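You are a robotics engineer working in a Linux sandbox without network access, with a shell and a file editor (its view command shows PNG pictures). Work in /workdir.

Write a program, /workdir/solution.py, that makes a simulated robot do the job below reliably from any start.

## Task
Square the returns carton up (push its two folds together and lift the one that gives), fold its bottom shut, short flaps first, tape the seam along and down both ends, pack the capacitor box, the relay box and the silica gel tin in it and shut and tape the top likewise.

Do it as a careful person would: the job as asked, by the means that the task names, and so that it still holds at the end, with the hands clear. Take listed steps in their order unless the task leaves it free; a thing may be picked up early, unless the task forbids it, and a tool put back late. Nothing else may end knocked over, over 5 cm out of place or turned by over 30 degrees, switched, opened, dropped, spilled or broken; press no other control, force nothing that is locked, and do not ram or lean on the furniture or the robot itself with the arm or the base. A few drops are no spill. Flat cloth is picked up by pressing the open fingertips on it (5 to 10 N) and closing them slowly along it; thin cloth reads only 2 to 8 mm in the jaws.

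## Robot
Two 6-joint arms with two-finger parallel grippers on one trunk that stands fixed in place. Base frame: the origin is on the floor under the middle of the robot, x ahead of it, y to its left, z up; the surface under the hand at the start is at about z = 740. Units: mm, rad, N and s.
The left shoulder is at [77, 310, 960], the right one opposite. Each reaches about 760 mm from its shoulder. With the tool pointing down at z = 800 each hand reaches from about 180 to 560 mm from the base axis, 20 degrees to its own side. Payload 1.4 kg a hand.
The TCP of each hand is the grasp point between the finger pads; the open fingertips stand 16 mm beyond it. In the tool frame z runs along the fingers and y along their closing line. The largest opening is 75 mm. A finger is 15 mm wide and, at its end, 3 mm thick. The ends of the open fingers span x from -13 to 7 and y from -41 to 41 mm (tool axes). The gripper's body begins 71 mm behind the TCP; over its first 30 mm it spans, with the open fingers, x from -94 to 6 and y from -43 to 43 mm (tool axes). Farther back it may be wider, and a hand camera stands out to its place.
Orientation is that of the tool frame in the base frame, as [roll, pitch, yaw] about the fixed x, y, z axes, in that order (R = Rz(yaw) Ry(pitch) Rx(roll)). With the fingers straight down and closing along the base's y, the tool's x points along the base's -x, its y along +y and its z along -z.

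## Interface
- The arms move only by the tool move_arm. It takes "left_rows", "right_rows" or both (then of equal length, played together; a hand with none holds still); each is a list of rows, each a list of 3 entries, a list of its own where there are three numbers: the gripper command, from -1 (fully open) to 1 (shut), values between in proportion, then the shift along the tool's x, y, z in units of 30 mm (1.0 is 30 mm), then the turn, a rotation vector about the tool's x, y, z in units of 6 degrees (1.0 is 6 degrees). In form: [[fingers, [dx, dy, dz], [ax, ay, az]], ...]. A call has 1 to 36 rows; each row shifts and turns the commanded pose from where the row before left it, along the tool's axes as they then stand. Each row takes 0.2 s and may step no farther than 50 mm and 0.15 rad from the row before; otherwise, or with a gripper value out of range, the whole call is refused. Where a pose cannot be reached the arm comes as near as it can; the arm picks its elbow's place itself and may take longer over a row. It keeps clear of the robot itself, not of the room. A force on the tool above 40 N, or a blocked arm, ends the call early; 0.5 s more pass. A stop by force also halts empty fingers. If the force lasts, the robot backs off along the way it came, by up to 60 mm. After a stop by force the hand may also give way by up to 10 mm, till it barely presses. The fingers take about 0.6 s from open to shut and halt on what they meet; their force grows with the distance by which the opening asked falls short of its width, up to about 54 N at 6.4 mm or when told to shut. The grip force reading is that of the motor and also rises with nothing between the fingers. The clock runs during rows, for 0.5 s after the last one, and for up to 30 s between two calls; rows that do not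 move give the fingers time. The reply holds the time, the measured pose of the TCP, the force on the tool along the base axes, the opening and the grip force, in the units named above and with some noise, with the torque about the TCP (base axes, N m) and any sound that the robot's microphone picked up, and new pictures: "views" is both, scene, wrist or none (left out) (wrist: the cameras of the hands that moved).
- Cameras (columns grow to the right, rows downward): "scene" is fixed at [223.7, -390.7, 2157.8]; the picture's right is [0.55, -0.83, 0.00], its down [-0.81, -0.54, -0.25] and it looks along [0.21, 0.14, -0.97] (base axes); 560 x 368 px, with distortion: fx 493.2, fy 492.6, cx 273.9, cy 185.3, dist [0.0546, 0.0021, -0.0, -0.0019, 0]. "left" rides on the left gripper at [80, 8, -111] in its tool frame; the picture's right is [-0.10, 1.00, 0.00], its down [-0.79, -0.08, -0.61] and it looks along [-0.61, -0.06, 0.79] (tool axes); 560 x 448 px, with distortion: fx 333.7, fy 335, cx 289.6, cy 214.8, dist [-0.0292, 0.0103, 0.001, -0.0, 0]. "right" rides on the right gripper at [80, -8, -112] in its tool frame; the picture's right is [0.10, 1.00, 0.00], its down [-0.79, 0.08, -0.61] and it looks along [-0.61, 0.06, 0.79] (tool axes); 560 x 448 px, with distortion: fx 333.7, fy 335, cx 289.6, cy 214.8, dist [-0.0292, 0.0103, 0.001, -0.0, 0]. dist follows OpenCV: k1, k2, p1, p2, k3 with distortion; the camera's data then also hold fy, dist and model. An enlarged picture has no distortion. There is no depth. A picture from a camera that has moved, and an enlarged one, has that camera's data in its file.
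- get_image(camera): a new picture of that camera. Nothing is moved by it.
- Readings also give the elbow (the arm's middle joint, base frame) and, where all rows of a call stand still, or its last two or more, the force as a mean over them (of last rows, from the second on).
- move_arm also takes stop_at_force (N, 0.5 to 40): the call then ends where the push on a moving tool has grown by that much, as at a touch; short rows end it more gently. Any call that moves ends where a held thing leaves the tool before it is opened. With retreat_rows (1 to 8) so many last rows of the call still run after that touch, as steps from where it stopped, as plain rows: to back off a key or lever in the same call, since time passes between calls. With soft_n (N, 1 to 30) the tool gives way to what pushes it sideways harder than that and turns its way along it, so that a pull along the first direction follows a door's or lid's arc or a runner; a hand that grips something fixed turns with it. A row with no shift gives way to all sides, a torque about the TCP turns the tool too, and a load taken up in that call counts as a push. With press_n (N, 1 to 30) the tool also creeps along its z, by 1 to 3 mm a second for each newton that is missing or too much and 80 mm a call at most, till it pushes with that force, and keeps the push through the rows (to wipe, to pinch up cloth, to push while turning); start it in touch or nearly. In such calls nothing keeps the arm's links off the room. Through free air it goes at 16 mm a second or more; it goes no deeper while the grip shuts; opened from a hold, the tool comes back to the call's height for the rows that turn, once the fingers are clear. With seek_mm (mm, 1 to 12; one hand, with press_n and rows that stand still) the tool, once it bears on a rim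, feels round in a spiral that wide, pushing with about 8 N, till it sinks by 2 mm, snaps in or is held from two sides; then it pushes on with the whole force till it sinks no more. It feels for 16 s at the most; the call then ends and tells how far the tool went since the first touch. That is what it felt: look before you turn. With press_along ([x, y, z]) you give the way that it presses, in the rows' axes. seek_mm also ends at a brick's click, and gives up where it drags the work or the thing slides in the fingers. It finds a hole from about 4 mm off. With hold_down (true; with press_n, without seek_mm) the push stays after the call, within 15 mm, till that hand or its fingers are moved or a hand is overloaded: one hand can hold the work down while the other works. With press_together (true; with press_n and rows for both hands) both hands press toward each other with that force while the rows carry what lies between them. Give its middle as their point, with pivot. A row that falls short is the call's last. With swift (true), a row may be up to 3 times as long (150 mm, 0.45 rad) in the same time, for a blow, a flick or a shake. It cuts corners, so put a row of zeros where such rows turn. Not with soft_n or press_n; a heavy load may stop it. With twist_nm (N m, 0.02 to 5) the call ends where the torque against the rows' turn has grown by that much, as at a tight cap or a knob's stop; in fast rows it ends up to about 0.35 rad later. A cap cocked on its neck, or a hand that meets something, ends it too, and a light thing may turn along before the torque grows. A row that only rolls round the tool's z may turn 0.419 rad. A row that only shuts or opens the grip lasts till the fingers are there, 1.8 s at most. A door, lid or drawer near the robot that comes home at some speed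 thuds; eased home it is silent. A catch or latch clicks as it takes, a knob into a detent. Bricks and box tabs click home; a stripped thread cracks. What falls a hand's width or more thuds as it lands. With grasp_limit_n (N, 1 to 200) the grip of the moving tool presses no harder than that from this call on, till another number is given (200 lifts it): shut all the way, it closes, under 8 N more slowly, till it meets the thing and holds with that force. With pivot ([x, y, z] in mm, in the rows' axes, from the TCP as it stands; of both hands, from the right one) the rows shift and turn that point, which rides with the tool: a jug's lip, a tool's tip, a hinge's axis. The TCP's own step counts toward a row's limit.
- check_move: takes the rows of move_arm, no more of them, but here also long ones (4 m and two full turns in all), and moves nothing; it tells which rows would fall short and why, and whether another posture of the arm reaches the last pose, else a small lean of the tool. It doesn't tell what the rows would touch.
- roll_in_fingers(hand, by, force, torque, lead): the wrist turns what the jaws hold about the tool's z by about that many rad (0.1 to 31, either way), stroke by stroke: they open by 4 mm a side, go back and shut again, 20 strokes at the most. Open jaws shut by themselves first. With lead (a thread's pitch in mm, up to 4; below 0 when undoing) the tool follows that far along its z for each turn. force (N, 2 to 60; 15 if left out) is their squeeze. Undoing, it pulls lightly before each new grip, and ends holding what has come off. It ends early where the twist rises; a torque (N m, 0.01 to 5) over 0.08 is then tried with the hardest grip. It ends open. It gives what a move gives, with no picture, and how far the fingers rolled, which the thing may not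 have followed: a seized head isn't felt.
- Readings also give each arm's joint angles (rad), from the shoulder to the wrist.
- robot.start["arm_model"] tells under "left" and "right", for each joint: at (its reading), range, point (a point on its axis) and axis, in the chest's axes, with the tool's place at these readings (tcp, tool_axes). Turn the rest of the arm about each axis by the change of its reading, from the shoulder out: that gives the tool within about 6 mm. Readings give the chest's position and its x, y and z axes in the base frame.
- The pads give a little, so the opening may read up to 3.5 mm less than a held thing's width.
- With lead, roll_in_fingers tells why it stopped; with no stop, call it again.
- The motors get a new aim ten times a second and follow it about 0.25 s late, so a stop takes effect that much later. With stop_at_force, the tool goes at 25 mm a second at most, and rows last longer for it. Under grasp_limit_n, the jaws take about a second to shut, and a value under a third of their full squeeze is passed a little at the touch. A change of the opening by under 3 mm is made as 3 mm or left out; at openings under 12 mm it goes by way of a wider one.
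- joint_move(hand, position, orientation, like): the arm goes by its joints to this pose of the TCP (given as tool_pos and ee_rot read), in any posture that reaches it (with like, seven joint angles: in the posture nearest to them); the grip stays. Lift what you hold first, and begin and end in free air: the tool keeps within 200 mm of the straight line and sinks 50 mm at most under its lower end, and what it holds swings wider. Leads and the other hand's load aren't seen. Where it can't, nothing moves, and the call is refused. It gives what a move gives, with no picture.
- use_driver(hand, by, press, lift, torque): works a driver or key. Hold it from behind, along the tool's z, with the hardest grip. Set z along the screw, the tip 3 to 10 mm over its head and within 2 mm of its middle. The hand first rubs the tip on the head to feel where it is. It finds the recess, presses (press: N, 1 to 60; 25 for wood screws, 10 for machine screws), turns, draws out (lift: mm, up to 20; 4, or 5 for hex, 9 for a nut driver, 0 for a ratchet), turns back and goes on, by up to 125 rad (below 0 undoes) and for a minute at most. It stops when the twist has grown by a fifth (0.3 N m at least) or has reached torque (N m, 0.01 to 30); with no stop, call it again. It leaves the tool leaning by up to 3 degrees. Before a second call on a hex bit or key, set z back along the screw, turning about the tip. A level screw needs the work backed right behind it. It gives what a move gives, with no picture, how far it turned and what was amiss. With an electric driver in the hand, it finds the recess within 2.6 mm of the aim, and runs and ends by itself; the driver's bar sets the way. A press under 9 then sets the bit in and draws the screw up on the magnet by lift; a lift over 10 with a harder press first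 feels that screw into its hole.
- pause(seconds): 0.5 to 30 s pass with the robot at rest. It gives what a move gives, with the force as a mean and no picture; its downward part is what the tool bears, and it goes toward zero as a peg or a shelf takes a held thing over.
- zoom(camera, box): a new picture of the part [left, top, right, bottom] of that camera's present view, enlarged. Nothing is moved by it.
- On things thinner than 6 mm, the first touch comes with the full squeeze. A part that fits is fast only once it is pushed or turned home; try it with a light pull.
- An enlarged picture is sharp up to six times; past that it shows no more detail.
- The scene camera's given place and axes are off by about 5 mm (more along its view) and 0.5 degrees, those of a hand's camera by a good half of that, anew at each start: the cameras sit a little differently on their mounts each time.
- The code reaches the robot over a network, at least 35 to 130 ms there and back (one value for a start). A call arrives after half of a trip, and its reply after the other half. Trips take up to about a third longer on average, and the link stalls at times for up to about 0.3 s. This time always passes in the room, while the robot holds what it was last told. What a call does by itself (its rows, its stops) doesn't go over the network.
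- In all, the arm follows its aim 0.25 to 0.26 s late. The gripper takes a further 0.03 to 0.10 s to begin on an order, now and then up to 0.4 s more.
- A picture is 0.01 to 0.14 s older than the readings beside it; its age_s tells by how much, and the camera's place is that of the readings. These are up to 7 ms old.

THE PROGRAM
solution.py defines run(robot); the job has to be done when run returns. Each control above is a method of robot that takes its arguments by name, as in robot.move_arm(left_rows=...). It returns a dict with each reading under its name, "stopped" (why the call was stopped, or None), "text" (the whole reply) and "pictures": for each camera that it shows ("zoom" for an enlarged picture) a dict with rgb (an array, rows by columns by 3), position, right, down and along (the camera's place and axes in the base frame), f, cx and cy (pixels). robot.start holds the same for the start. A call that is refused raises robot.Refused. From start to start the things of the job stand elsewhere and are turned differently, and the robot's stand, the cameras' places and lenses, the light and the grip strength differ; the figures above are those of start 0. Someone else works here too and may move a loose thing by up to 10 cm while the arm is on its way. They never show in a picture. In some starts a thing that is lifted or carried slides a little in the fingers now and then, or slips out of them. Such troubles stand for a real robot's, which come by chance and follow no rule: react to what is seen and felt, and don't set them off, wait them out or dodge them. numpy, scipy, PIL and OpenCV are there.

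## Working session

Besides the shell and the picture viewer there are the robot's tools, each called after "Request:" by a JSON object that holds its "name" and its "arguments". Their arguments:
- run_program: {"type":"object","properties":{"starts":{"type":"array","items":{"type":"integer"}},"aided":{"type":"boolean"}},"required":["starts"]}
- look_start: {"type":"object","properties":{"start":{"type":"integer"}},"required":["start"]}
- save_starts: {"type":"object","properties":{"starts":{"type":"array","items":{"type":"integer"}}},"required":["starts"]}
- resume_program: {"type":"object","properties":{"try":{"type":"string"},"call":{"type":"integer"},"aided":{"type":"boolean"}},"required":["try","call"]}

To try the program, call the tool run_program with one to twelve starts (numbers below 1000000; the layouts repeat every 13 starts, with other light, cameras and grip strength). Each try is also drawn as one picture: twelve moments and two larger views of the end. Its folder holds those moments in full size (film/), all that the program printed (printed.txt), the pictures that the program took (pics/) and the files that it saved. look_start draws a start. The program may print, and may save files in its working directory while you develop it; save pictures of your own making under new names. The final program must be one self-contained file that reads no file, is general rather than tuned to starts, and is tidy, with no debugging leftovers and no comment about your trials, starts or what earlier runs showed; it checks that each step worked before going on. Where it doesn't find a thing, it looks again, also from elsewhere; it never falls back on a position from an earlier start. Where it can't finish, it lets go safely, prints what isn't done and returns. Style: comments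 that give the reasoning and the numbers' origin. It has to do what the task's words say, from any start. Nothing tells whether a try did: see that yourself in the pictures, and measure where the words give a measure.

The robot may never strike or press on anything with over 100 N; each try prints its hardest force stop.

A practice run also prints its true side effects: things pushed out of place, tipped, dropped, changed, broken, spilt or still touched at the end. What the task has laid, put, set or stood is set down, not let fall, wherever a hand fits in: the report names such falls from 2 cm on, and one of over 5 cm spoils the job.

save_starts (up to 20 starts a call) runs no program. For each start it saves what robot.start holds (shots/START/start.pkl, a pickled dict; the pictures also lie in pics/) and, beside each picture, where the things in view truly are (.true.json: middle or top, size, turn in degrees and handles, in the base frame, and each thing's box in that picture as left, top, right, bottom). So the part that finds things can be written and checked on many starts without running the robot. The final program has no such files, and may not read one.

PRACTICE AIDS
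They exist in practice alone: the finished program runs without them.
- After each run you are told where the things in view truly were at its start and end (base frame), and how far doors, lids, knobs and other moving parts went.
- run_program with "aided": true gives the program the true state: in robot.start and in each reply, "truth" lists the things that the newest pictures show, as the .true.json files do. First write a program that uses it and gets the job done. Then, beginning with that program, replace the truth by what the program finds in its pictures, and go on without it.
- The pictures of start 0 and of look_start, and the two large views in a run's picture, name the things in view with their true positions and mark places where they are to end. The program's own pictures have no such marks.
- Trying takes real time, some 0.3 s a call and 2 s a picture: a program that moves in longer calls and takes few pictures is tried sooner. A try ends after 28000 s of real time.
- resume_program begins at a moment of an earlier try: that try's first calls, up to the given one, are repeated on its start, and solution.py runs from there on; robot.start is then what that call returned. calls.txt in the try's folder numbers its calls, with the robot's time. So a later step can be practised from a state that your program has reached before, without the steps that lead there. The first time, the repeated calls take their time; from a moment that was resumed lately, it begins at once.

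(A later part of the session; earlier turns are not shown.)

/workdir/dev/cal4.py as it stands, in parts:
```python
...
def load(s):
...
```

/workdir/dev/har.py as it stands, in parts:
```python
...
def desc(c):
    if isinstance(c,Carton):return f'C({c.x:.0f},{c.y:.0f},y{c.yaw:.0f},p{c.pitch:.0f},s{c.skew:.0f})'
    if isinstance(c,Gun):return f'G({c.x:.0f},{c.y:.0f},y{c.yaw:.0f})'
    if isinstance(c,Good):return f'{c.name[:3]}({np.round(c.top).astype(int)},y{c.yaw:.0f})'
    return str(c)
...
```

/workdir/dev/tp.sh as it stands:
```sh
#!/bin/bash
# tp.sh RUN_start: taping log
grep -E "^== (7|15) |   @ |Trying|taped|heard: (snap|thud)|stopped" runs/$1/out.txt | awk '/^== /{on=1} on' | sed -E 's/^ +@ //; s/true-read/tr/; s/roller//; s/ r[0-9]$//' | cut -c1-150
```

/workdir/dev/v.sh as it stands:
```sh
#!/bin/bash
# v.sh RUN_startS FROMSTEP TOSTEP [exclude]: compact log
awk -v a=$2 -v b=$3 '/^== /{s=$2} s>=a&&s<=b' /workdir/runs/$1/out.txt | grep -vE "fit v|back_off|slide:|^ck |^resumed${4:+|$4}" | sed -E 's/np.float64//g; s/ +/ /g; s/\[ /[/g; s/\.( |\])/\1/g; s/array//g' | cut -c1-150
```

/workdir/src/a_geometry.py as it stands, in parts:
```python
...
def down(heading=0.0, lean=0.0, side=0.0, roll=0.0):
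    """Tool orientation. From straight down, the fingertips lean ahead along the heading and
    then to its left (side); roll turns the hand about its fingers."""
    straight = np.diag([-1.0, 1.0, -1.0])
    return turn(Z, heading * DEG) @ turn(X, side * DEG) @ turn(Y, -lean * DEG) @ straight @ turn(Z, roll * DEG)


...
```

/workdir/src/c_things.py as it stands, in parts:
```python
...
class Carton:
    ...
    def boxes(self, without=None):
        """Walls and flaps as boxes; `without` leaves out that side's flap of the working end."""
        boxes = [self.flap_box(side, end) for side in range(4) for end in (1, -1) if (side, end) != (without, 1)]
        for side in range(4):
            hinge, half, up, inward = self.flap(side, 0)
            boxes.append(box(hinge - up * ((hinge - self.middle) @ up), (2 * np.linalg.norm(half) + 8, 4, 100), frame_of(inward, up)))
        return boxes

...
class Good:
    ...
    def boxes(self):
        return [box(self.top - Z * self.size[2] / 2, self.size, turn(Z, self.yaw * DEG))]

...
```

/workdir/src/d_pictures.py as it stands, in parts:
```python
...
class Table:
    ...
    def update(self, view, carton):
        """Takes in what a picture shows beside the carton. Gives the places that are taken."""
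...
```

```bash
cd /workdir; for s in 126 130 138; do dev/tp.sh 102_start$s | head -22; done; dev/tp.sh 102_start128 | head -16
```

```text
== 7 tape the bottom call=216 t=491 real=929 cpu=53
[172,-68,-8] sh [5,-1,-5] F [-2,-1,0] t [0,0,0] e [0,0,0] rip 0 [162 2 -62] tr[-12 2 0] sw-9 tilt-2 skew3 C[-8 4] y-1
[146,-68,-8] sh [0,-1,1] F [3,1,2] t [5,-1,-5] e [0,1,0] rip 0 [139 3 -68] tr[-13 2 1] sw-10 tilt-2 skew2 C[-6 4] y-1
[136,-68,-8] sh [-5,-4,-2] F [3,0,0] t [5,-1,-5] e [0,1,0] rip 0 [138 5 -64] tr[-9 1 1] sw-8 tilt-3 skew2 C[-6 4] y-1
[136,-68,-8] sh [-1,-3,-2] F [5,0,2] t [5,-5,-6] e [3,1,0] rip 0 [137 5 -65] tr[-9 2 1] sw-9 tilt-3 skew1 C[-6 4] y-1
[136,-56,-8] sh [0,-2,-1] F [5,0,0] t [5,-7,-7] e [4,1,0] rip 0 [138 3 -55] tr[-8 2 0] sw-9 tilt-3 skew1 C[-6 4] y-1
[136,-44,-8] sh [1,0,-3] F [4,1,0] t [5,-9,-8] e [3,1,0] rip 1 [137 3 -40] tr[-8 3 1] sw-9 tilt-3 skew1 C[-6 4] y-1
[136,-32,-8] sh [1,1,-1] F [3,0,-2] t [5,-9,-9] e [3,1,0] rip 2 [137 1 -31] tr[-7 2 0] sw-9 tilt-3 skew1 C[-6 4] y-1
[136,-20,-8] sh [1,0,-1] F [2,-1,-1] t [5,-8,-10] e [3,1,0] rip 2 [137 2 -19] tr[-7 2 0] sw-9 tilt-3 skew0 C[-6 4] y-1
[136,-8,-8] sh [0,0,0] F [4,0,-2] t [5,-8,-10] e [2,1,0] rip 3 [136 2 -7] tr[-8 3 1] sw-9 tilt-3 skew0 C[-6 4] y-1
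[112,23,0] sh [15,3,0] F [2,1,2] t [5,-2,-5] e [2,1,0] rip 4 [94 0 24] tr[-11 3 1] sw-4 tilt-2 skew0 C[-6 4] y-1
[112,12,2] sh [1,0,0] F [2,-1,6] t [5,-2,-5] e [2,1,0] rip 4 [108 1 14] tr[-12 0 2] sw1 tilt-2 skew2 C[-6 4] y-1
[112,12,2] sh [0,0,0] F [-1,-1,4] t [6,-2,-5] e [2,1,0] rip 4 [109 1 14] tr[-11 0 2] sw1 tilt-2 skew3 C[-6 4] y-1
[90,12,8] sh [4,-2,0] F [3,1,6] t [6,-2,-5] e [2,1,0] rip 5 [83 4 14] tr[-11 1 2] sw6 tilt-2 skew1 C[-6 4] y-1
[68,12,8] sh [0,-1,0] F [2,1,7] t [8,-3,-5] e [2,1,0] rip 6 [66 2 15] tr[-10 0 3] sw7 tilt-2 skew3 C[-6 4] y-1
[46,12,8] sh [1,-2,0] F [2,0,5] t [7,-4,-5] e [2,1,0] rip 7 [42 2 15] tr[-11 -1 3] sw7 tilt-2 skew3 C[-6 4] y-1
[25,12,8] sh [1,0,0] F [2,0,6] t [8,-5,-5] e [2,1,0] rip 8 [21 0 14] tr[-11 0 3] sw7 tilt-2 skew3 C[-6 4] y-1
[25,12,8] sh [-8,1,0] F [-1,0,5] t [8,-5,-5] e [2,1,0] rip 8 [27 1 15] tr[-14 1 3] sw8 tilt-2 skew0 C[-6 4] y-1
[0,12,12] sh [4,-1,0] F [1,1,6] t [4,-4,-5] e [2,1,0] rip 9 [-9 1 14] tr[-13 -1 3] sw10 tilt-2 skew3 C[-6 4] y-1
[-25,12,21] sh [4,-2,0] F [1,1,6] t [6,-5,-5] e [2,1,0] rip 10 [-35 1 15] tr[-14 -3 3] sw19 tilt-2 skew3 C[-6 4] y-1
[-50,12,30] sh [3,-5,0] F [2,1,4] t [8,-6,-5] e [2,1,0] rip 11 [-58 4 15] tr[-13 -2 3] sw29 tilt-3 skew3 C[-6 4] y-1
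[-72,12,38] sh [1,0,1] F [1,-1,5] t [10,-10,-5] e [2,1,0] rip 12 [-77 -2 16] tr[-13 -2 4] sw37 tilt-3 skew3 C[-6 4] y-1
== 7 tape the bottom call=189 t=425 real=794 cpu=43
[172,-68,-8] sh [8,-2,-5] F [2,0,1] t [0,0,0] e [0,0,0] rip 0 [160 6 -59] tr[-5 1 4] sw-10 tilt-1 skew2 C[-1 -2] y-1
[146,-68,-8] sh [-1,2,1] F [1,0,1] t [8,-2,-5] e [0,-3,0] rip 0 [144 -3 -65] tr[-5 0 4] sw-10 tilt-0 skew1 C[-1 -2] y-0
[136,-68,-8] sh [-1,-4,-3] F [5,1,2] t [8,-2,-5] e [0,-3,0] rip 0 [137 1 -61] tr[-1 -2 4] sw-10 tilt-2 skew1 C[-1 -2] y-0
[136,-68,-8] sh [0,-3,-3] F [4,0,-1] t [8,-5,-7] e [0,-3,0] rip 0 [137 1 -61] tr[0 -2 4] sw-10 tilt-2 skew3 C[-1 -2] y-0
[136,-56,-8] sh [0,-1,-3] F [4,1,-1] t [8,-7,-8] e [0,-3,0] rip 1 [137 -1 -49] tr[0 -1 4] sw-10 tilt-2 skew2 C[-1 -2] y-0
[136,-44,-8] sh [0,0,-1] F [4,0,-1] t [8,-8,-10] e [0,-3,0] rip 1 [138 -1 -40] tr[2 -1 3] sw-9 tilt-2 skew1 C[-1 -2] y-0
[136,-32,-8] sh [0,1,0] F [5,1,0] t [8,-9,-10] e [0,-3,0] rip 2 [137 -2 -28] tr[1 0 4] sw-10 tilt-2 skew1 C[-1 -2] y-0
[136,-20,-8] sh [0,-1,-1] F [2,-2,-1] t [8,-8,-10] e [0,-3,0] rip 3 [138 -1 -15] tr[2 -1 4] sw-9 tilt-2 skew1 C[-1 -2] y-0
[136,-8,-8] sh [0,-1,-1] F [2,0,0] t [8,-9,-11] e [-1,-3,0] rip 3 [137 -1 -2] tr[0 -1 5] sw-10 tilt-2 skew2 C[-1 -2] y-0
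[112,23,0] sh [12,4,1] F [2,1,2] t [8,-3,-5] e [-1,-3,0] rip 3 [97 -4 27] tr[-5 -1 5] sw-4 tilt-0 skew0 C[-1 -2] y-0
[112,12,2] sh [-1,2,3] F [2,0,5] t [8,-3,-5] e [-1,-3,0] rip 4 [109 -5 14] tr[-4 -4 5] sw0 tilt-0 skew4 C[-1 -2] y-0
[112,12,2] sh [-2,1,2] F [0,-1,4] t [7,-2,-5] e [-1,-3,-2] rip 4 [108 1 14] tr[-6 1 5] sw0 tilt-1 skew-1 C[-1 -2] y-0
[90,12,8] sh [3,-4,0] F [1,0,6] t [6,-1,-5] e [-1,-3,-3] rip 5 [82 5 15] tr[-5 -2 6] sw6 tilt-1 skew2 C[-1 -2] y-0
[68,12,8] sh [1,-1,0] F [1,1,6] t [8,-5,-5] e [-1,-3,-3] rip 6 [62 1 15] tr[-6 -2 6] sw6 tilt-1 skew2 C[-1 -2] y-0
[46,12,8] sh [1,0,0] F [2,0,6] t [8,-5,-5] e [-1,-3,-3] rip 7 [40 -1 15] tr[-6 -3 5] sw6 tilt-1 skew2 C[-1 -2] y-0
[25,12,8] sh [1,1,0] F [1,1,4] t [9,-5,-5] e [-1,-3,-3] rip 8 [22 -2 14] tr[-3 -3 5] sw7 tilt-1 skew2 C[-1 -2] y-0
[25,12,8] sh [-7,3,0] F [-1,0,5] t [9,-5,-5] e [-1,-3,-3] rip 8 [25 -2 14] tr[-8 -1 5] sw7 tilt-1 skew1 C[-1 -2] y-0
[0,12,12] sh [5,-3,0] F [1,1,7] t [5,-2,-5] e [-1,-3,-3] rip 9 [-12 1 15] tr[-7 -4 5] sw9 tilt-1 skew2 C[-1 -2] y-0
[-25,12,21] sh [3,-5,-1] F [1,1,6] t [8,-5,-5] e [-1,-3,-2] rip 10 [-34 5 15] tr[-6 -3 4] sw19 tilt-2 skew1 C[-1 -2] y-0
[-50,12,30] sh [4,-3,-1] F [1,0,6] t [9,-9,-5] e [-1,-3,-2] rip 11 [-59 1 15] tr[-6 -6 4] sw28 tilt-2 skew2 C[-1 -2] y-0
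[-72,12,38] sh [1,0,0] F [2,-1,4] t [11,-11,-5] e [-1,-3,-1] rip 12 [-78 -1 15] tr[-6 -4 4] sw36 tilt-2 skew2 C[-1 -2] y-0
== 7 tape the bottom call=171 t=408 real=804 cpu=49
[172,-68,-8] sh [9,-1,-4] F [2,0,1] t [0,0,0] e [0,0,0] rip 0 [157 3 -61] tr[0 -2 4] sw-9 tilt-1 skew-1 C[6 -4] y-0
[146,-68,-8] sh [0,1,1] F [2,2,1] t [9,-1,-4] e [0,-1,0] rip 0 [140 -1 -66] tr[2 -3 3] sw-9 tilt-1 skew1 C[8 -4] y-0
[136,-68,-8] sh [-5,-4,-2] F [4,0,1] t [9,-1,-4] e [0,-1,0] rip 0 [138 4 -63] tr[5 -4 3] sw-8 tilt-2 skew1 C[7 -5] y-0
[136,-68,-8] sh [0,-4,-4] F [2,0,-1] t [9,-4,-5] e [3,-1,0] rip 0 [138 2 -60] tr[6 -5 4] sw-9 tilt-3 skew3 C[7 -5] y-0
[136,-56,-8] sh [0,-2,-2] F [4,1,-2] t [9,-7,-7] e [3,-1,0] rip 0 [137 1 -51] tr[6 -5 3] sw-9 tilt-3 skew2 C[7 -5] y-0
[136,-44,-8] sh [0,0,-2] F [4,1,0] t [9,-9,-8] e [3,-1,0] rip 1 [137 0 -39] tr[5 -4 3] sw-9 tilt-3 skew0 C[7 -5] y-0
[136,-32,-8] sh [0,0,-1] F [4,1,-1] t [9,-9,-9] e [3,-1,0] rip 2 [136 2 -27] tr[5 -3 3] sw-9 tilt-3 skew-0 C[7 -5] y-0
[136,-20,-8] sh [0,1,0] F [5,0,-1] t [9,-9,-9] e [3,-1,0] rip 3 [137 -1 -17] tr[7 -4 3] sw-9 tilt-3 skew1 C[7 -5] y-0
[136,-8,-8] sh [0,0,-2] F [5,-1,-1] t [9,-8,-9] e [2,-1,0] rip 3 [137 1 -3] tr[6 -4 3] sw-9 tilt-3 skew1 C[7 -5] y-0
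[112,23,0] sh [14,2,1] F [2,1,2] t [9,-2,-4] e [2,-1,0] rip 3 [94 0 26] tr[1 -3 4] sw-4 tilt-1 skew2 C[7 -5] y-0
[112,12,2] sh [0,4,2] F [2,1,5] t [9,-2,-4] e [2,-1,0] rip 4 [107 0 15] tr[0 -3 5] sw0 tilt-1 skew-1 C[7 -5] y-0
[112,12,2] sh [-4,-2,1] F [1,-1,7] t [9,1,-4] e [2,-1,-1] rip 4 [111 7 15] tr[1 -1 5] sw1 tilt-2 skew-3 C[7 -5] y-0
[90,12,8] sh [5,-3,0] F [1,0,7] t [7,-1,-4] e [2,-1,-2] rip 5 [80 7 15] tr[0 -3 5] sw6 tilt-2 skew0 C[7 -5] y-0
[68,12,8] sh [1,-1,0] F [1,2,6] t [9,-3,-4] e [2,-1,-2] rip 6 [65 5 15] tr[3 -3 5] sw7 tilt-2 skew2 C[7 -5] y-0
[46,12,8] sh [1,0,0] F [2,1,6] t [10,-4,-4] e [2,-1,-2] rip 7 [39 3 15] tr[0 -4 5] sw7 tilt-2 skew2 C[7 -5] y-0
[25,12,8] sh [1,0,0] F [2,1,5] t [10,-4,-4] e [2,-1,-2] rip 8 [18 5 14] tr[0 -2 5] sw7 tilt-2 skew-1 C[7 -5] y-0
[25,12,8] sh [-8,1,0] F [0,0,4] t [11,-4,-4] e [2,-1,-2] rip 8 [24 1 15] tr[-3 -4 5] sw8 tilt-1 skew2 C[7 -5] y-0
[0,12,12] sh [4,-2,-1] F [0,1,7] t [7,-3,-4] e [2,-1,-3] rip 9 [-11 7 14] tr[-1 -3 4] sw11 tilt-2 skew0 C[7 -5] y-0
[-25,12,21] sh [4,-4,-1] F [1,0,4] t [9,-5,-4] e [2,-1,-2] rip 10 [-36 8 15] tr[-1 -4 4] sw20 tilt-2 skew2 C[7 -5] y-0
[-50,12,30] sh [4,-2,-1] F [1,1,5] t [11,-8,-4] e [2,-1,-2] rip 11 [-62 5 15] tr[-2 -4 4] sw29 tilt-2 skew1 C[7 -5] y-0
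[-72,12,38] sh [2,0,0] F [0,0,6] t [13,-9,-4] e [2,-1,-1] rip 12 [-81 3 15] tr[-2 -4 4] sw37 tilt-2 skew2 C[8 -5] y-0
== 7 tape the bottom call=188 t=430 real=816 cpu=51
[172,-68,-8] sh [6,-2,-5] F [2,1,2] t [0,0,0] e [0,0,0] rip 0 [157 19 -58] tr[-7 23 5] sw-10 tilt-5 skew0 C[2 5] y0
[146,-68,-8] sh [-1,0,1] F [2,1,1] t [6,-2,-5] e [0,-16,0] rip 0 [137 2 -65] tr[-6 23 4] sw-9 tilt-4 skew-0 C[3 5] y0
[136,-68,-8] sh [-6,-4,-2] F [1,-1,-2] t [6,-2,-5] e [0,-16,0] rip 0 [136 6 -61] tr[-2 23 5] sw-8 tilt-6 skew-0 C[3 5] y0
[136,-68,-8] sh [0,-2,-4] F [3,0,2] t [6,-5,-6] e [4,-16,0] rip 0 [136 4 -58] tr[-1 23 6] sw-9 tilt-6 skew-1 C[3 5] y0
[136,-56,-8] sh [0,-1,-2] F [4,0,-1] t [6,-7,-8] e [4,-16,0] rip 1 [138 1 -50] tr[1 21 4] sw-9 tilt-6 skew1 C[3 5] y0
[136,-44,-8] sh [0,0,-1] F [4,0,-2] t [6,-8,-9] e [4,-16,0] rip 1 [137 2 -39] tr[1 23 4] sw-9 tilt-6 skew-1 C[3 5] y0
[136,-32,-8] sh [0,0,0] F [5,1,-2] t [6,-8,-9] e [4,-16,0] rip 2 [138 -1 -28] tr[1 20 4] sw-9 tilt-6 skew1 C[3 5] y0
[136,-20,-8] sh [0,0,0] F [5,1,-1] t [6,-8,-9] e [4,-16,0] rip 3 [138 0 -15] tr[1 20 4] sw-9 tilt-6 skew1 C[3 5] y0
[136,-8,-8] sh [0,0,-1] F [2,-1,-1] t [6,-8,-10] e [4,-16,0] rip 3 [136 1 -2] tr[0 22 5] sw-9 tilt-6 skew-1 C[3 5] y0
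[112,23,0] sh [17,2,1] F [3,0,2] t [6,-2,-5] e [4,-16,0] rip 3 [92 -4 26] tr[-4 18 4] sw-4 tilt-4 skew3 C[3 6] y0
[112,12,2] sh [2,2,1] F [1,0,5] t [6,-2,-5] e [4,-16,0] rip 4 [105 1 15] tr[-6 22 5] sw0 tilt-5 skew-0 C[3 6] y0
[112,12,2] sh [-1,-1,1] F [-1,-1,4] t [7,-1,-5] e [4,-16,-1] rip 4 [109 2 16] tr[-5 21 5] sw1 tilt-5 skew2 C[3 6] y0
[90,12,8] sh [3,-3,0] F [2,1,6] t [7,-2,-5] e [4,-16,-2] rip 5 [84 4 16] tr[-4 19 5] sw7 tilt-5 skew2 C[3 6] y0
[68,12,8] sh [-1,-1,0] F [1,0,6] t [8,-5,-5] e [4,-16,-1] rip 6 [64 1 16] tr[-5 18 5] sw7 tilt-5 skew2 C[3 6] y0
[46,12,8] sh [-1,-1,0] F [1,1,6] t [8,-6,-5] e [4,-16,-1] rip 7 [44 0 15] tr[-4 18 5] sw7 tilt-5 skew3 C[3 6] y0
```

```bash
cd /workdir; ls runs/102_start126/*tip.jpg runs/102_start130/*tip.jpg runs/102_start138/*tip.jpg | tr '\n' ' '; python3 - <<'EOF'
import glob,cv2,numpy as np
ims=[]
for s in (126,130,138):
    f=sorted(glob.glob(f'/workdir/runs/102_start{s}/*tip.jpg'))
    row=[cv2.resize(cv2.imread(x)[:340],(400,243)) for x in f[1::2][:4]]
    row+=[0*row[0]]*(4-len(row));ims.append(np.hstack(row))
cv2.imwrite('/tmp/a.png',np.vstack(ims))
EOF
```

```text
runs/102_start126/v034_tip.jpg runs/102_start126/v035_tip.jpg runs/102_start126/v044_tip.jpg runs/102_start126/v045_tip.jpg runs/102_start126/v053_tip.jpg runs/102_start126/v054_tip.jpg runs/102_start126/v092_tip.jpg runs/102_start126/v093_tip.jpg runs/102_start130/v031_tip.jpg runs/102_start130/v032_tip.jpg runs/102_start130/v036_tip.jpg runs/102_start130/v037_tip.jpg runs/102_start130/v045_tip.jpg runs/102_start130/v046_tip.jpg runs/102_start130/v050_tip.jpg runs/102_start130/v051_tip.jpg runs/102_start130/v059_tip.jpg runs/102_start130/v060_tip.jpg runs/102_start130/v092_tip.jpg runs/102_start130/v093_tip.jpg runs/102_start138/v029_tip.jpg runs/102_start138/v030_tip.jpg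 runs/102_start138/v034_tip.jpg runs/102_start138/v035_tip.jpg runs/102_start138/v043_tip.jpg runs/102_start138/v044_tip.jpg runs/102_start138/v048_tip.jpg runs/102_start138/v049_tip.jpg runs/102_start138/v057_tip.jpg runs/102_start138/v058_tip.jpg 
```

View /tmp/a.png

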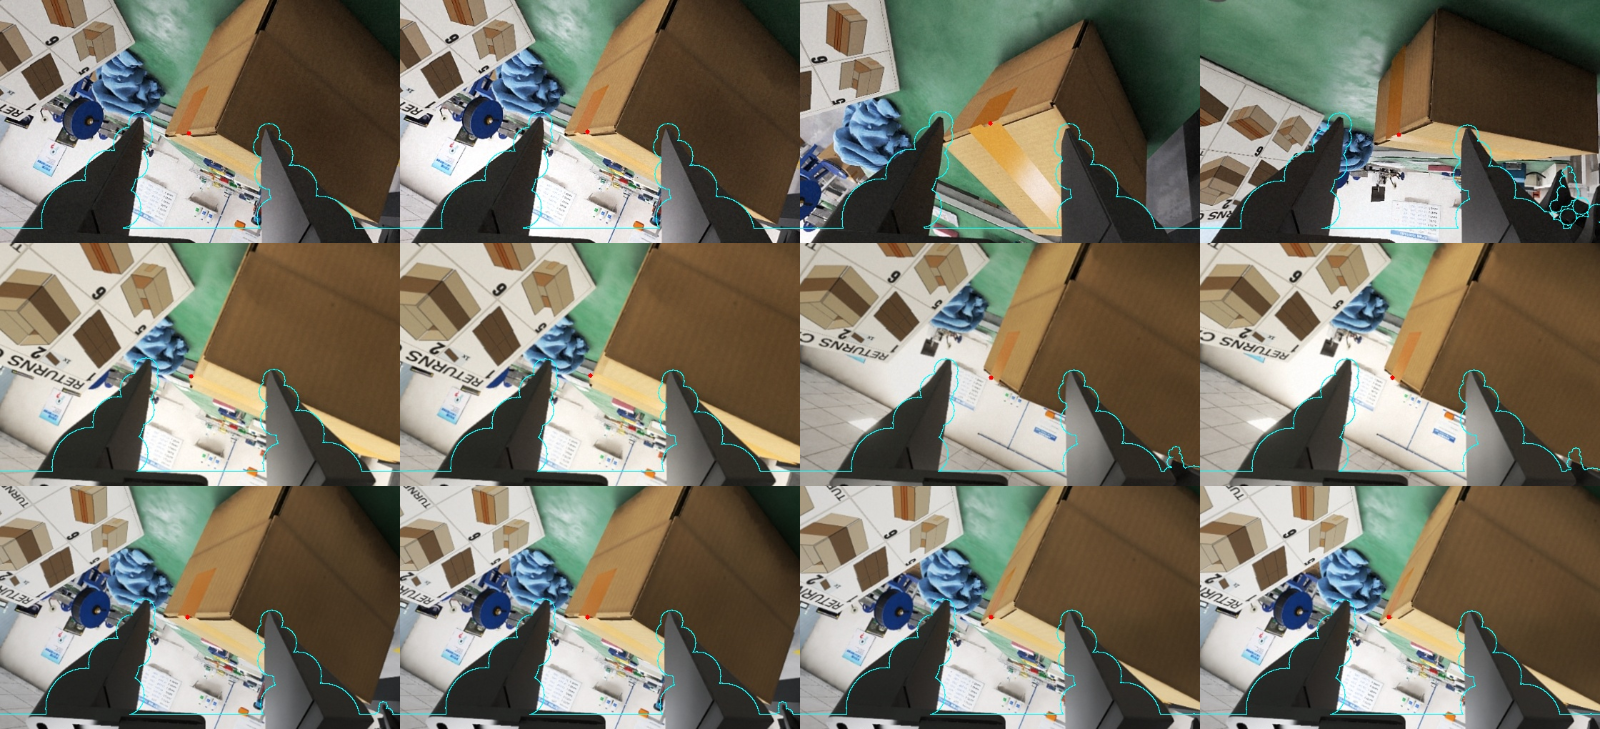

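```bash
cd /workdir; export OMP_NUM_THREADS=1; cat > /tmp/b.py <<'EOF'
import sys; sys.path.insert(0,'/workdir/dev')
from ev import *
for s,k in ((126,8),(130,8),(138,8),(128,8),(131,8),(137,8),(126,16),(131,16)):
    job=pickle.load(open(f'/workdir/runs/102_start{s}/ck_{k}.pkl','rb'))[0];JOINT_ERRORS.update(job.JE);arms=job.arms;c=job.carton;boxes=job.boxes()
    o=f'{s} {desc(c)}'
    for hand in HANDS:
        end=-SIDE[hand]*c.u;target=c.at(0,0,c.top())+124*end-40*Z
        for name,opts in (('old',itertools.product(range(-120,121,15),range(-15,76,15),(0,-20,20),(150,))),('new',itertools.product(range(-150,151,15),range(-30,76,15),(0,-20,20,-40,40),(100,150,200)))):
            h,l,sd,d=vec(*opts).T;R=down(h,l,sd);aim=d[:,None]*vec(-.3,0,1)
            p=target-(R@aim[...,None])[...,0];cam=p+R@vec(80,0,-111)-target;facing=cam@end/np.linalg.norm(cam,axis=1)
            room=arms.room(hand,p,R,boxes,-1)
            b=np.argmax(np.minimum(3*room,60)+40*facing) if name=='old' else np.argmax(np.minimum(5*room,60)+60*np.minimum(facing,.7)+.01*room)
            o+=f' | {hand[0]} {name} f{facing[b]:.2f} r{room[b]:.0f} {int(h[b]),int(l[b]),int(sd[b]),int(d[b])}'
    print(o)
EOF
python3 /tmp/b.py
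```

```text
126 C(452,-199,y45,p90,s87) | l old f1.00 r29 (-45, 60, 0, 150) | l new f0.88 r82 (-60, 45, -20, 150) | r old f0.37 r19 (75, 45, -20, 150) | r new f0.46 r20 (90, 30, -20, 100)
130 C(464,-180,y44,p90,s87) | l old f1.00 r27 (-45, 60, -20, 150) | l new f0.83 r82 (-75, 45, 0, 150) | r old f0.39 r20 (75, 45, -20, 150) | r new f0.50 r12 (75, 60, -20, 100)
138 C(470,-181,y44,p90,s86) | l old f1.00 r29 (-45, 60, -20, 150) | l new f0.82 r82 (-75, 45, 0, 150) | r old f0.38 r26 (75, 45, -20, 150) | r new f0.50 r18 (75, 60, -20, 100)
128 C(463,-180,y45,p90,s87) | l old f1.00 r26 (-45, 60, -20, 150) | l new f0.82 r82 (-75, 45, 0, 150) | r old f0.37 r26 (75, 45, -20, 150) | r new f0.49 r18 (75, 60, -20, 100)
131 C(461,-183,y44,p90,s91) | l old f1.00 r26 (-45, 60, -20, 150) | l new f0.83 r82 (-75, 45, 0, 150) | r old f0.40 r19 (75, 45, -20, 150) | r new f0.49 r20 (90, 30, -20, 100)
137 C(462,-181,y47,p90,s87) | l old f1.00 r29 (-45, 60, 0, 150) | l new f0.89 r82 (-30, 30, -40, 150) | r old f0.42 r22 (90, 30, -20, 150) | r new f0.46 r26 (75, 60, -20, 100)
126 C(447,-189,y41,p90,s90) | l old f0.98 r22 (-60, 60, 20, 150) | l new f0.80 r82 (-15, 15, -40, 200) | r old f0.32 r33 (90, 15, -20, 150) | r new f0.54 r28 (75, 45, 0, 100)
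131 C(457,-179,y40,p90,s93) | l old f0.99 r20 (-60, 60, 20, 150) | l new f0.83 r82 (-45, 30, -20, 200) | r old f0.33 r31 (90, 15, -20, 150) | r new f0.54 r27 (75, 45, 0, 100)
```

```bash
cd /workdir; dev/v.sh 102_start129 9 9 | cut -c1-130| head -40; echo; dev/v.sh 102_start135 10 10 "^ +T |^   T" | head -50
```

```text
== 9 pack the capacitor box call=331 t=660 real=1382 cpu=64
 look t=660 C(433,-193,y5,p90,s88)
 T KBF=90 cap[714 235 765]y-141t4 [531 -177 792] y5 t90 mid=[444 -186] FBF=90 LBF=90 LW=89 rel[562 145 766]y-66t0 RBF=90 sil[530 3
 grip (0, 20, 0) [17.1 35.6 37.3 16.8 0 -0 ]
 grip 3 (0, 40, -20) [390 50 786] 150 (180, 40, 0)
 shove C(430,-255,y-0,p90,s88) -> C(430,-255,y-0,p90,s88) [(([-124., 0., 68]), ([0.8, 0 , -0.6])), (([124., 0., 68]), ([-0.7, 0.4,
 look t=678 C(432,-254,y2,p90,s88)
 T KBF=90 cap[714 235 765]y-141t4 [530 -246 792] y1 t90 mid=[443 -249] FBF=90 LBF=90 LW=89 rel[562 145 766]y-66t0 RBF=90 sil[530 3
Trying to pack the capacitor box: there was no room to pass the capacitor box on.
 look t=685 C(432,-255,y2,p90,s88)
 T KBF=90 cap[714 235 765]y-141t4 [530 -246 792] y1 t90 mid=[443 -249] FBF=90 LBF=90 LW=89 rel[562 145 766]y-66t0 RBF=90 sil[530 3
 look t=691 C(431,-254,y3,p90,s88)
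 T KBF=90 cap[714 235 765]y-141t4 [530 -245 792] y1 t90 mid=[443 -248] FBF=90 LBF=90 LW=89 rel[562 145 766]y-66t0 RBF=90 sil[530 3
 rim v042_rim cap([706 227 788],y39) 0.65
 grip (0, 20, 0) [16 34.5 37.3 16.8 0 -0 ]
 grip 3 (0, 40, -20) [360 20 786] 60 (180, 40, 0)
 solid v043_solid cap([706 227 788],y39) cap([740 229 788],y37) 0.25
 take_good:52 t=705 | l [720 232 809] e=[3 0 1] F=[-4 0 1]
 T KBF=90 cap[794 263 761]y-140t0 [530 -245 792] y1 t90 mid=[443 -248] rel[562 145 766]y-66t0 RBF=90 RW=89 sil[530 34 770]y141t17
 land:106 STOP t=707 | l [719 231 797] e=[0 0 0] F=[2 0 0]
 land:106 STOP t=712 | l [721 230 756] e=[0 0 0] F=[3 0 2]
 land left 756
 take_good:58 t=713 | l [720 230 757] e=[2 -2 -3] F=[1 1 -1]
 T KBF=90 cap[794 263 761]y-140t0 [530 -245 792] y1 t90 mid=[443 -248] rel[562 145 766]y-66t0 RBF=90 RW=89 sil[530 34 770]y141t17
 take_good:59 t=720 | l [721 230 761] e=[3 -2 0] F=[0 0 -1]
 T KBF=90 cap[794 263 761]y-140t0 [530 -245 792] y1 t90 mid=[443 -248] rel[562 145 766]y-66t0 RBF=90 RW=89 sil[530 34 770]y141t17
WARN hits left -4 ball 36 row 0 of 7
 take_good:61 t=722 | l [720 230 813] e=[2 -2 -2] F=[-1 0 -1]
 T KBF=90 cap[794 263 761]y-140t0 [530 -245 792] y1 t90 mid=[443 -248] rel[562 145 766]y-66t0 RBF=90 RW=89 sil[530 34 770]y141t17
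Trying to pack the capacitor box: the capacitor box is not in the hand.
 look t=729 C(432,-254,y2,p90,s88)
 T KBF=90 cap[794 263 761]y-140t0 [530 -245 792] y1 t90 mid=[443 -248] rel[562 145 766]y-66t0 RBF=90 RW=89 sil[530 34 770]y141t17
 look t=730 C(431,-254,y2,p90,s88)
 T KBF=90 cap[794 263 761]y-140t0 [530 -245 792] y1 t90 mid=[443 -248] rel[562 145 766]y-66t0 RBF=90 RW=89 sil[530 34 770]y141t17
 rim v047_rim cap([782 253 788],y40) 0.97
 grip (0, 20, 0) [16.3 34.7 37.3 16.8 0 0 ]
 grip -40 (0, 40, -20) [360 20 786] 60 (180, 40, 0)
Trying to pack the capacitor box: a pose is out of the left arm's reach.
 look t=741 C(431,-254,y2,p90,s88)
 T KBF=90 cap[794 263 761]y-140t0 [530 -245 792] y1 t90 mid=[443 -248] FBF=90 rel[562 145 766]y-66t0 RBF=90 RW=89 sil[530 34 770]y

== 10 pack the relay box call=393 t=807 real=1715 cpu=74
 look t=812 C(434,-180,y6,p90,s87)
 grip (0, 25, -12) [46.4 45.4 21.7 12.4 0.1 0.1]
 grip 24 (0, -15, 0) [360 50 780] 0 (0, -15, 0)
 solid v043_solid rel([536 153 782],y88) rel([537 155 781],y88) 0.96
 take_good:52 t=820 | l [539 151 791] e=[2 -3 -5] F=[-2 0 0]
 make_up:100 t=821 | l [537 153 789] e=[2 -3 -7] F=[3 0 -1]
 land:106 STOP t=825 | l [537 154 749] e=[0 0 0] F=[2 0 1]
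 land left 749
 take_good:58 t=827 | l [537 155 762] e=[3 -2 -3] F=[1 -1 0]
 take_good:59 t=831 | l [535 154 763] e=[1 -2 -3] F=[-2 0 -1] w=47.2
 take_good:61 t=834 | l [535 153 818] e=[1 -3 -3] F=[-1 1 -3] w=47.2
 put_good:72 t=840 | l [360 49 781] e=[1 -1 0] F=[0 0 -1] w=47.2
 land:106 STOP t=843 | l [360 49 757] e=[0 0 0] F=[5 -2 3] w=47.2
 land left 757
WARN hits left -7 ball 36 row 0 of 1
 put_good:76 t=845 | l [359 50 756] e=[1 0 0] F=[1 0 0] w=58.4
 put_good:79 t=847 | l [360 48 824] e=[1 -2 -2] F=[-4 2 0] w=58.4
 solid v044_solid rel([360 50 780],y0) rel([374 46 779],y-0) 0.74
 take_good:52 t=860 | r [380 46 798] e=[-3 0 1] F=[-1 -2 0]
 make_up:100 t=861 | r [384 48 798] e=[-3 1 1] F=[-2 -1 0]
 land:106 STOP t=866 | r [385 49 752] e=[0 0 0] F=[-1 0 2]
 land right 752
 take_good:58 t=868 | r [385 48 768] e=[-2 2 -1] F=[1 1 0]
 take_good:59 t=872 | r [384 48 769] e=[-3 2 0] F=[-1 -1 0] w=47.6
 | stopped in row 8 (right hand): the held thing left the tool; the commanded pose is now the measured one
 take_good:61 STOP t=874 | r [384 49 821] e=[0 0 0] F=[2 1 -2] w=37.6
Trying to pack the relay box: the relay box is not in the hand.
Trying to pack the relay box: the relay box is not in the hand.
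 look t=891 C(434,-180,y6,p90,s87)
 look t=896 C(434,-180,y6,p90,s87)
 rim v048_rim rel([369 51 782],y1) 0.97
 grip (0, 25, -12) [46.4 45.4 21.7 12.4 0.1 0.1]
 solid v049_solid rel([369 51 782],y1) rel([376 49 779],y1) 0.77
 take_good:52 t=910 | r [384 48 800] e=[-2 -1 2] F=[-2 -1 0]
 land:106 STOP t=915 | r [387 49 752] e=[0 0 0] F=[0 0 1]
 land right 752
 take_good:58 t=917 | r [386 49 767] e=[0 0 -2] F=[0 1 0]
 take_good:59 t=921 | r [386 49 768] e=[0 0 -1] F=[0 -1 0] w=47.6
 take_good:61 t=924 | r [386 48 821] e=[0 -1 -3] F=[1 1 -2] w=47.6
 pack:134 t=937 | r [431 -129 843] e=[-1 0 0] F=[0 0 0] w=47.2
 pack:135 t=939 | r [470 -126 821] e=[-1 -1 -2] F=[-2 0 -2] w=47.2
 put_good:72 t=941 | r [469 -127 787] e=[-2 -3 -1] F=[0 0 0] w=47.2
 land:106 STOP t=943 | r [469 -125 779] e=[0 0 0] F=[1 0 3] w=47.2
 land:106 STOP t=944 | r [471 -124 776] e=[0 0 0] F=[0 0 0] w=47.6
 land:106 STOP t=946 | r [472 -123 774] e=[0 0 0] F=[1 0 2] w=48.8
 land right 774
 put_good:76 t=948 | r [473 -124 773] e=[1 0 0] F=[1 0 0] w=57.6
 put_good:79 t=952 | r [431 -128 978] e=[0 1 0] F=[-1 -1 -1] w=57.6
```

```bash
cd /workdir; dev/v.sh 102_start134 1 1 | cut -c1-140| head -90; awk '/^== 7/{on=1} on' runs/102_start134/out.txt | grep -E "fit v.*G|grip|Trying" | head -12
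```

```text
== 1 open the carton call=52 t=76 real=116 cpu=12
 shove C(420,-360,y20,p0,s2) -> C(420,-360,y20,p0,s2) [(([-160., 0., 10]), ([0.4, 0.3, -0.8])), (([160., 0., 10]), ([0., 0., -1]))]
 land:106 STOP t=99 | l [439 -199 750] e=[0 0 0] F=[-1 1 1]
 land left 750
 land:106 STOP t=102 | r [389 -516 754] e=[0 0 0] F=[1 0 1]
 land right 754
 look t=122 C(419,-362,y19,p0,s2)
 T [394 -285 742] y19 t0 mid=[422 -365]
 land:106 STOP t=131 | l [344 -149 740] e=[0 0 0] F=[0 1 1]
 land left 740
 land:106 STOP t=134 | r [495 -582 744] e=[0 0 0] F=[1 -1 3]
 land right 744
 lift_fold:105 t=138 | l [343 -150 743] e=[-6 11 -8] F=[-2 8 2] | r [494 -542 743] e=[17 -30 6] F=[3 -9 2]
 swing:83 t=141 | l [340 -149 743] e=[-10 20 -15] F=[-2 12 7] | r [498 -535 762] e=[25 -40 6] F=[5 -12 0]
 swing:83 t=144 | l [338 -148 743] e=[-14 29 -23] F=[-4 15 6] | r [505 -527 763] e=[37 -56 7] F=[8 -15 1]
 swing:83 t=146 | l [338 -147 743] e=[-17 35 -29] F=[-3 16 5] | r [508 -522 762] e=[44 -67 6] F=[6 -17 0]
 swing:83 t=148 | l [336 -146 744] e=[-20 41 -34] F=[-5 18 7] | r [512 -515 762] e=[52 -75 4] F=[8 -19 1]
 swing:83 t=150 | l [333 -145 744] e=[-24 46 -41] F=[-5 20 8] | r [517 -509 762] e=[61 -84 2] F=[6 -20 2]
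 swing:83 t=155 | l [332 -141 741] e=[-12 12 -8] F=[-2 7 6] | r [483 -511 849] e=[15 -22 7] F=[3 -7 1]
 lift_fold:122 t=158 | l [324 -121 742] e=[-1 1 -1] F=[1 -2 -1] | r [496 -548 849] e=[-1 1 -2] F=[-2 1 -1]
 lift_fold:122 t=161 | l [317 -97 781] e=[1 0 -1] F=[1 -1 -1] | r [511 -592 890] e=[0 -1 1] F=[2 -2 0]
 look t=165 C(404,-333,y21,p0,s2)
 T [377 -257 742] y21 t0 mid=[407 -336]
Trying to open the carton: the carton's fold did not give.
 look t=170 C(404,-335,y21,p0,s2)
 T [377 -257 742] y21 t0 mid=[407 -336]
 land:106 STOP t=194 | l [323 -123 740] e=[0 0 0] F=[1 0 1]
 land left 740
 land:106 STOP t=197 | r [487 -552 744] e=[0 0 0] F=[3 -1 1]
 land right 744
 lift_fold:105 t=201 | l [322 -124 741] e=[-8 13 -10] F=[-1 6 2] | r [485 -511 742] e=[18 -28 5] F=[2 -7 0]
 swing:83 t=204 | l [321 -123 742] e=[-9 19 -14] F=[-2 8 1] | r [489 -504 762] e=[27 -39 6] F=[6 -10 1]
 swing:83 t=207 | l [320 -122 741] e=[-15 31 -26] F=[-2 12 4] | r [497 -495 763] e=[44 -60 7] F=[5 -15 2]
 swing:83 t=209 | l [312 -122 741] e=[-25 36 -31] F=[-7 15 7] | r [501 -487 763] e=[53 -67 6] F=[6 -17 3]
 swing:83 t=212 | l [309 -120 742] e=[-30 42 -38] F=[-5 16 5] | r [503 -479 762] e=[60 -74 3] F=[8 -20 3]
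 swing:83 t=214 | l [305 -117 742] e=[-36 49 -44] F=[-7 16 7] | r [507 -471 761] e=[68 -80 0] F=[10 -21 2]
 swing:83 t=218 | l [306 -112 740] e=[-17 13 -10] F=[-6 8 5] | r [470 -477 847] e=[14 -18 5] F=[4 -6 2]
WARN hits left -1 ball 35 row 10 of 11
 lift_fold:122 t=221 | l [297 -93 741] e=[-1 0 -1] F=[0 -1 0] | r [483 -513 848] e=[-1 1 -1] F=[-1 1 0]
WARN hits left -4 ball 35 row 3 of 10
 lift_fold:122 t=223 | l [288 -70 780] e=[0 0 -1] F=[1 -1 -1] | r [499 -555 887] e=[0 1 0] F=[-2 2 0]
 look t=228 C(388,-303,y22,p0,s2)
 T [361 -226 742] y22 t0 mid=[393 -305]
Trying to open the carton: the carton's fold did not give.
 look t=234 C(388,-303,y22,p0,s2)
 T [361 -226 742] y22 t0 mid=[393 -305]
 shove C(420,-360,y20,p0,s2) -> C(420,-360,y20,p0,s2) [(([-160., -100., 10]), ([0.4, -0.3, -0.8])), (([160., 100., 10]), ([0.4, 0.3, -0.8]))
 land:106 STOP t=259 | l [235 -195 751] e=[0 0 0] F=[0 0 0]
 land left 751
 land:106 STOP t=261 | r [539 -414 754] e=[0 0 0] F=[1 1 0]
 land right 754
WARN hits left -2 ball 35 row 4 of 5
WARN hits left -2 ball 35 row 0 of 1
WARN hits left 0 ball 35 row 0 of 3
 look t=280 C(422,-359,y21,p0,s2)
 T [395 -282 742] y21 t0 mid=[425 -361]
 land:106 STOP t=288 | l [341 -148 741] e=[0 0 0] F=[0 0 2]
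 land left 741
 land:106 STOP t=291 | r [504 -575 744] e=[0 0 0] F=[1 -1 2]
 land right 744
 lift_fold:105 t=296 | l [341 -148 741] e=[-7 13 -10] F=[-2 6 2] | r [501 -536 743] e=[16 -28 6] F=[4 -8 1]
 swing:83 t=299 | l [339 -146 741] e=[-9 19 -15] F=[-3 10 3] | r [506 -528 764] e=[26 -39 8] F=[6 -11 1]
 swing:83 t=302 | l [329 -145 741] e=[-24 33 -27] F=[-6 13 6] | r [516 -514 764] e=[45 -61 8] F=[6 -14 2]
 swing:83 t=304 | l [327 -144 742] e=[-27 38 -34] F=[-5 16 4] | r [518 -507 762] e=[52 -70 5] F=[8 -18 2]
 swing:83 t=307 | l [324 -141 742] e=[-32 45 -40] F=[-8 19 6] | r [522 -499 762] e=[59 -76 3] F=[8 -18 3]
 swing:83 t=311 | l [324 -135 740] e=[-16 14 -9] F=[-3 6 5] | r [487 -502 848] e=[12 -18 6] F=[4 -6 2]
 lift_fold:122 t=314 | l [317 -116 742] e=[0 1 0] F=[0 -1 -2] | r [500 -539 850] e=[-2 0 0] F=[2 -2 0]
 lift_fold:122 t=316 | l [308 -92 781] e=[0 1 -1] F=[0 0 0] | r [514 -580 890] e=[-2 1 0] F=[-2 0 -1]
 look t=320 C(409,-325,y22,p0,s2)
 T [380 -250 742] y22 t0 mid=[412 -329]
Trying to open the carton: the carton's fold did not give.
 look t=327 C(408,-326,y22,p0,s2)
 T [380 -250 742] y22 t0 mid=[412 -329]
 shove C(420,-360,y20,p0,s2) -> C(420,-360,y20,p0,s2) [(([-160., -100., 10]), ([0.4, -0.3, -0.8])), (([160., 100., 10]), ([0.4, 0.3, -0.8]))
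 land:106 STOP t=352 | l [256 -219 751] e=[0 0 0] F=[2 -2 1]
 land left 751
 land:106 STOP t=355 | r [561 -437 754] e=[0 0 0] F=[1 2 0]
 land right 754
 look t=372 C(424,-362,y21,p0,s2)
 T [396 -283 742] y22 t0 mid=[428 -362]
 land:106 STOP t=380 | l [341 -152 741] e=[0 0 0] F=[0 0 0]
 land left 741
 land:106 STOP t=383 | r [508 -576 744] e=[0 0 0] F=[2 -2 1]
 land right 744
 lift_fold:105 t=388 | l [340 -151 741] e=[-7 12 -10] F=[-3 6 2] | r [506 -536 745] e=[18 -28 8] F=[4 -8 1]
 swing:83 t=391 | l [339 -151 741] e=[-9 18 -15] F=[-2 9 3] | r [510 -530 764] e=[27 -39 8] F=[3 -9 1]
 swing:83 t=394 | l [331 -150 742] e=[-23 33 -28] F=[-6 15 7] | r [521 -516 764] e=[48 -64 8] F=[8 -18 3]
 swing:83 t=396 | l [328 -148 742] e=[-27 38 -35] F=[-6 16 5] | r [524 -507 763] e=[56 -71 6] F=[8 -19 3]
 swing:83 t=399 | l [324 -146 742] e=[-33 45 -41] F=[-8 18 6] | r [528 -500 763] e=[64 -78 4] F=[8 -19 3]
 swing:83 t=403 | l [326 -141 740] e=[-14 12 -9] F=[-4 4 3] | r [490 -501 848] e=[12 -16 6] F=[-1 -3 0]
   grip [45. -1.  0.] 6 12.0
   fit v050_fit G(443,-705,y9) 1.026
Trying to tape the bottom: the tape gun is not where it was.
   fit v052_fit G(442,-705,y9) 0.055
   grip [45. -1.  0.] 6 12.0
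   fit v053_fit G(444,-705,y9) 0.982
Trying to tape the bottom: the tape gun is not where it was.
   fit v055_fit G(444,-704,y9) 0.059
   grip [45. -1.  0.] 6 12.0
   fit v056_fit G(448,-704,y9) 0.795
Trying to tape the bottom: the tape gun is not where it was.
   fit v058_fit G(442,-705,y9) 0.052
```

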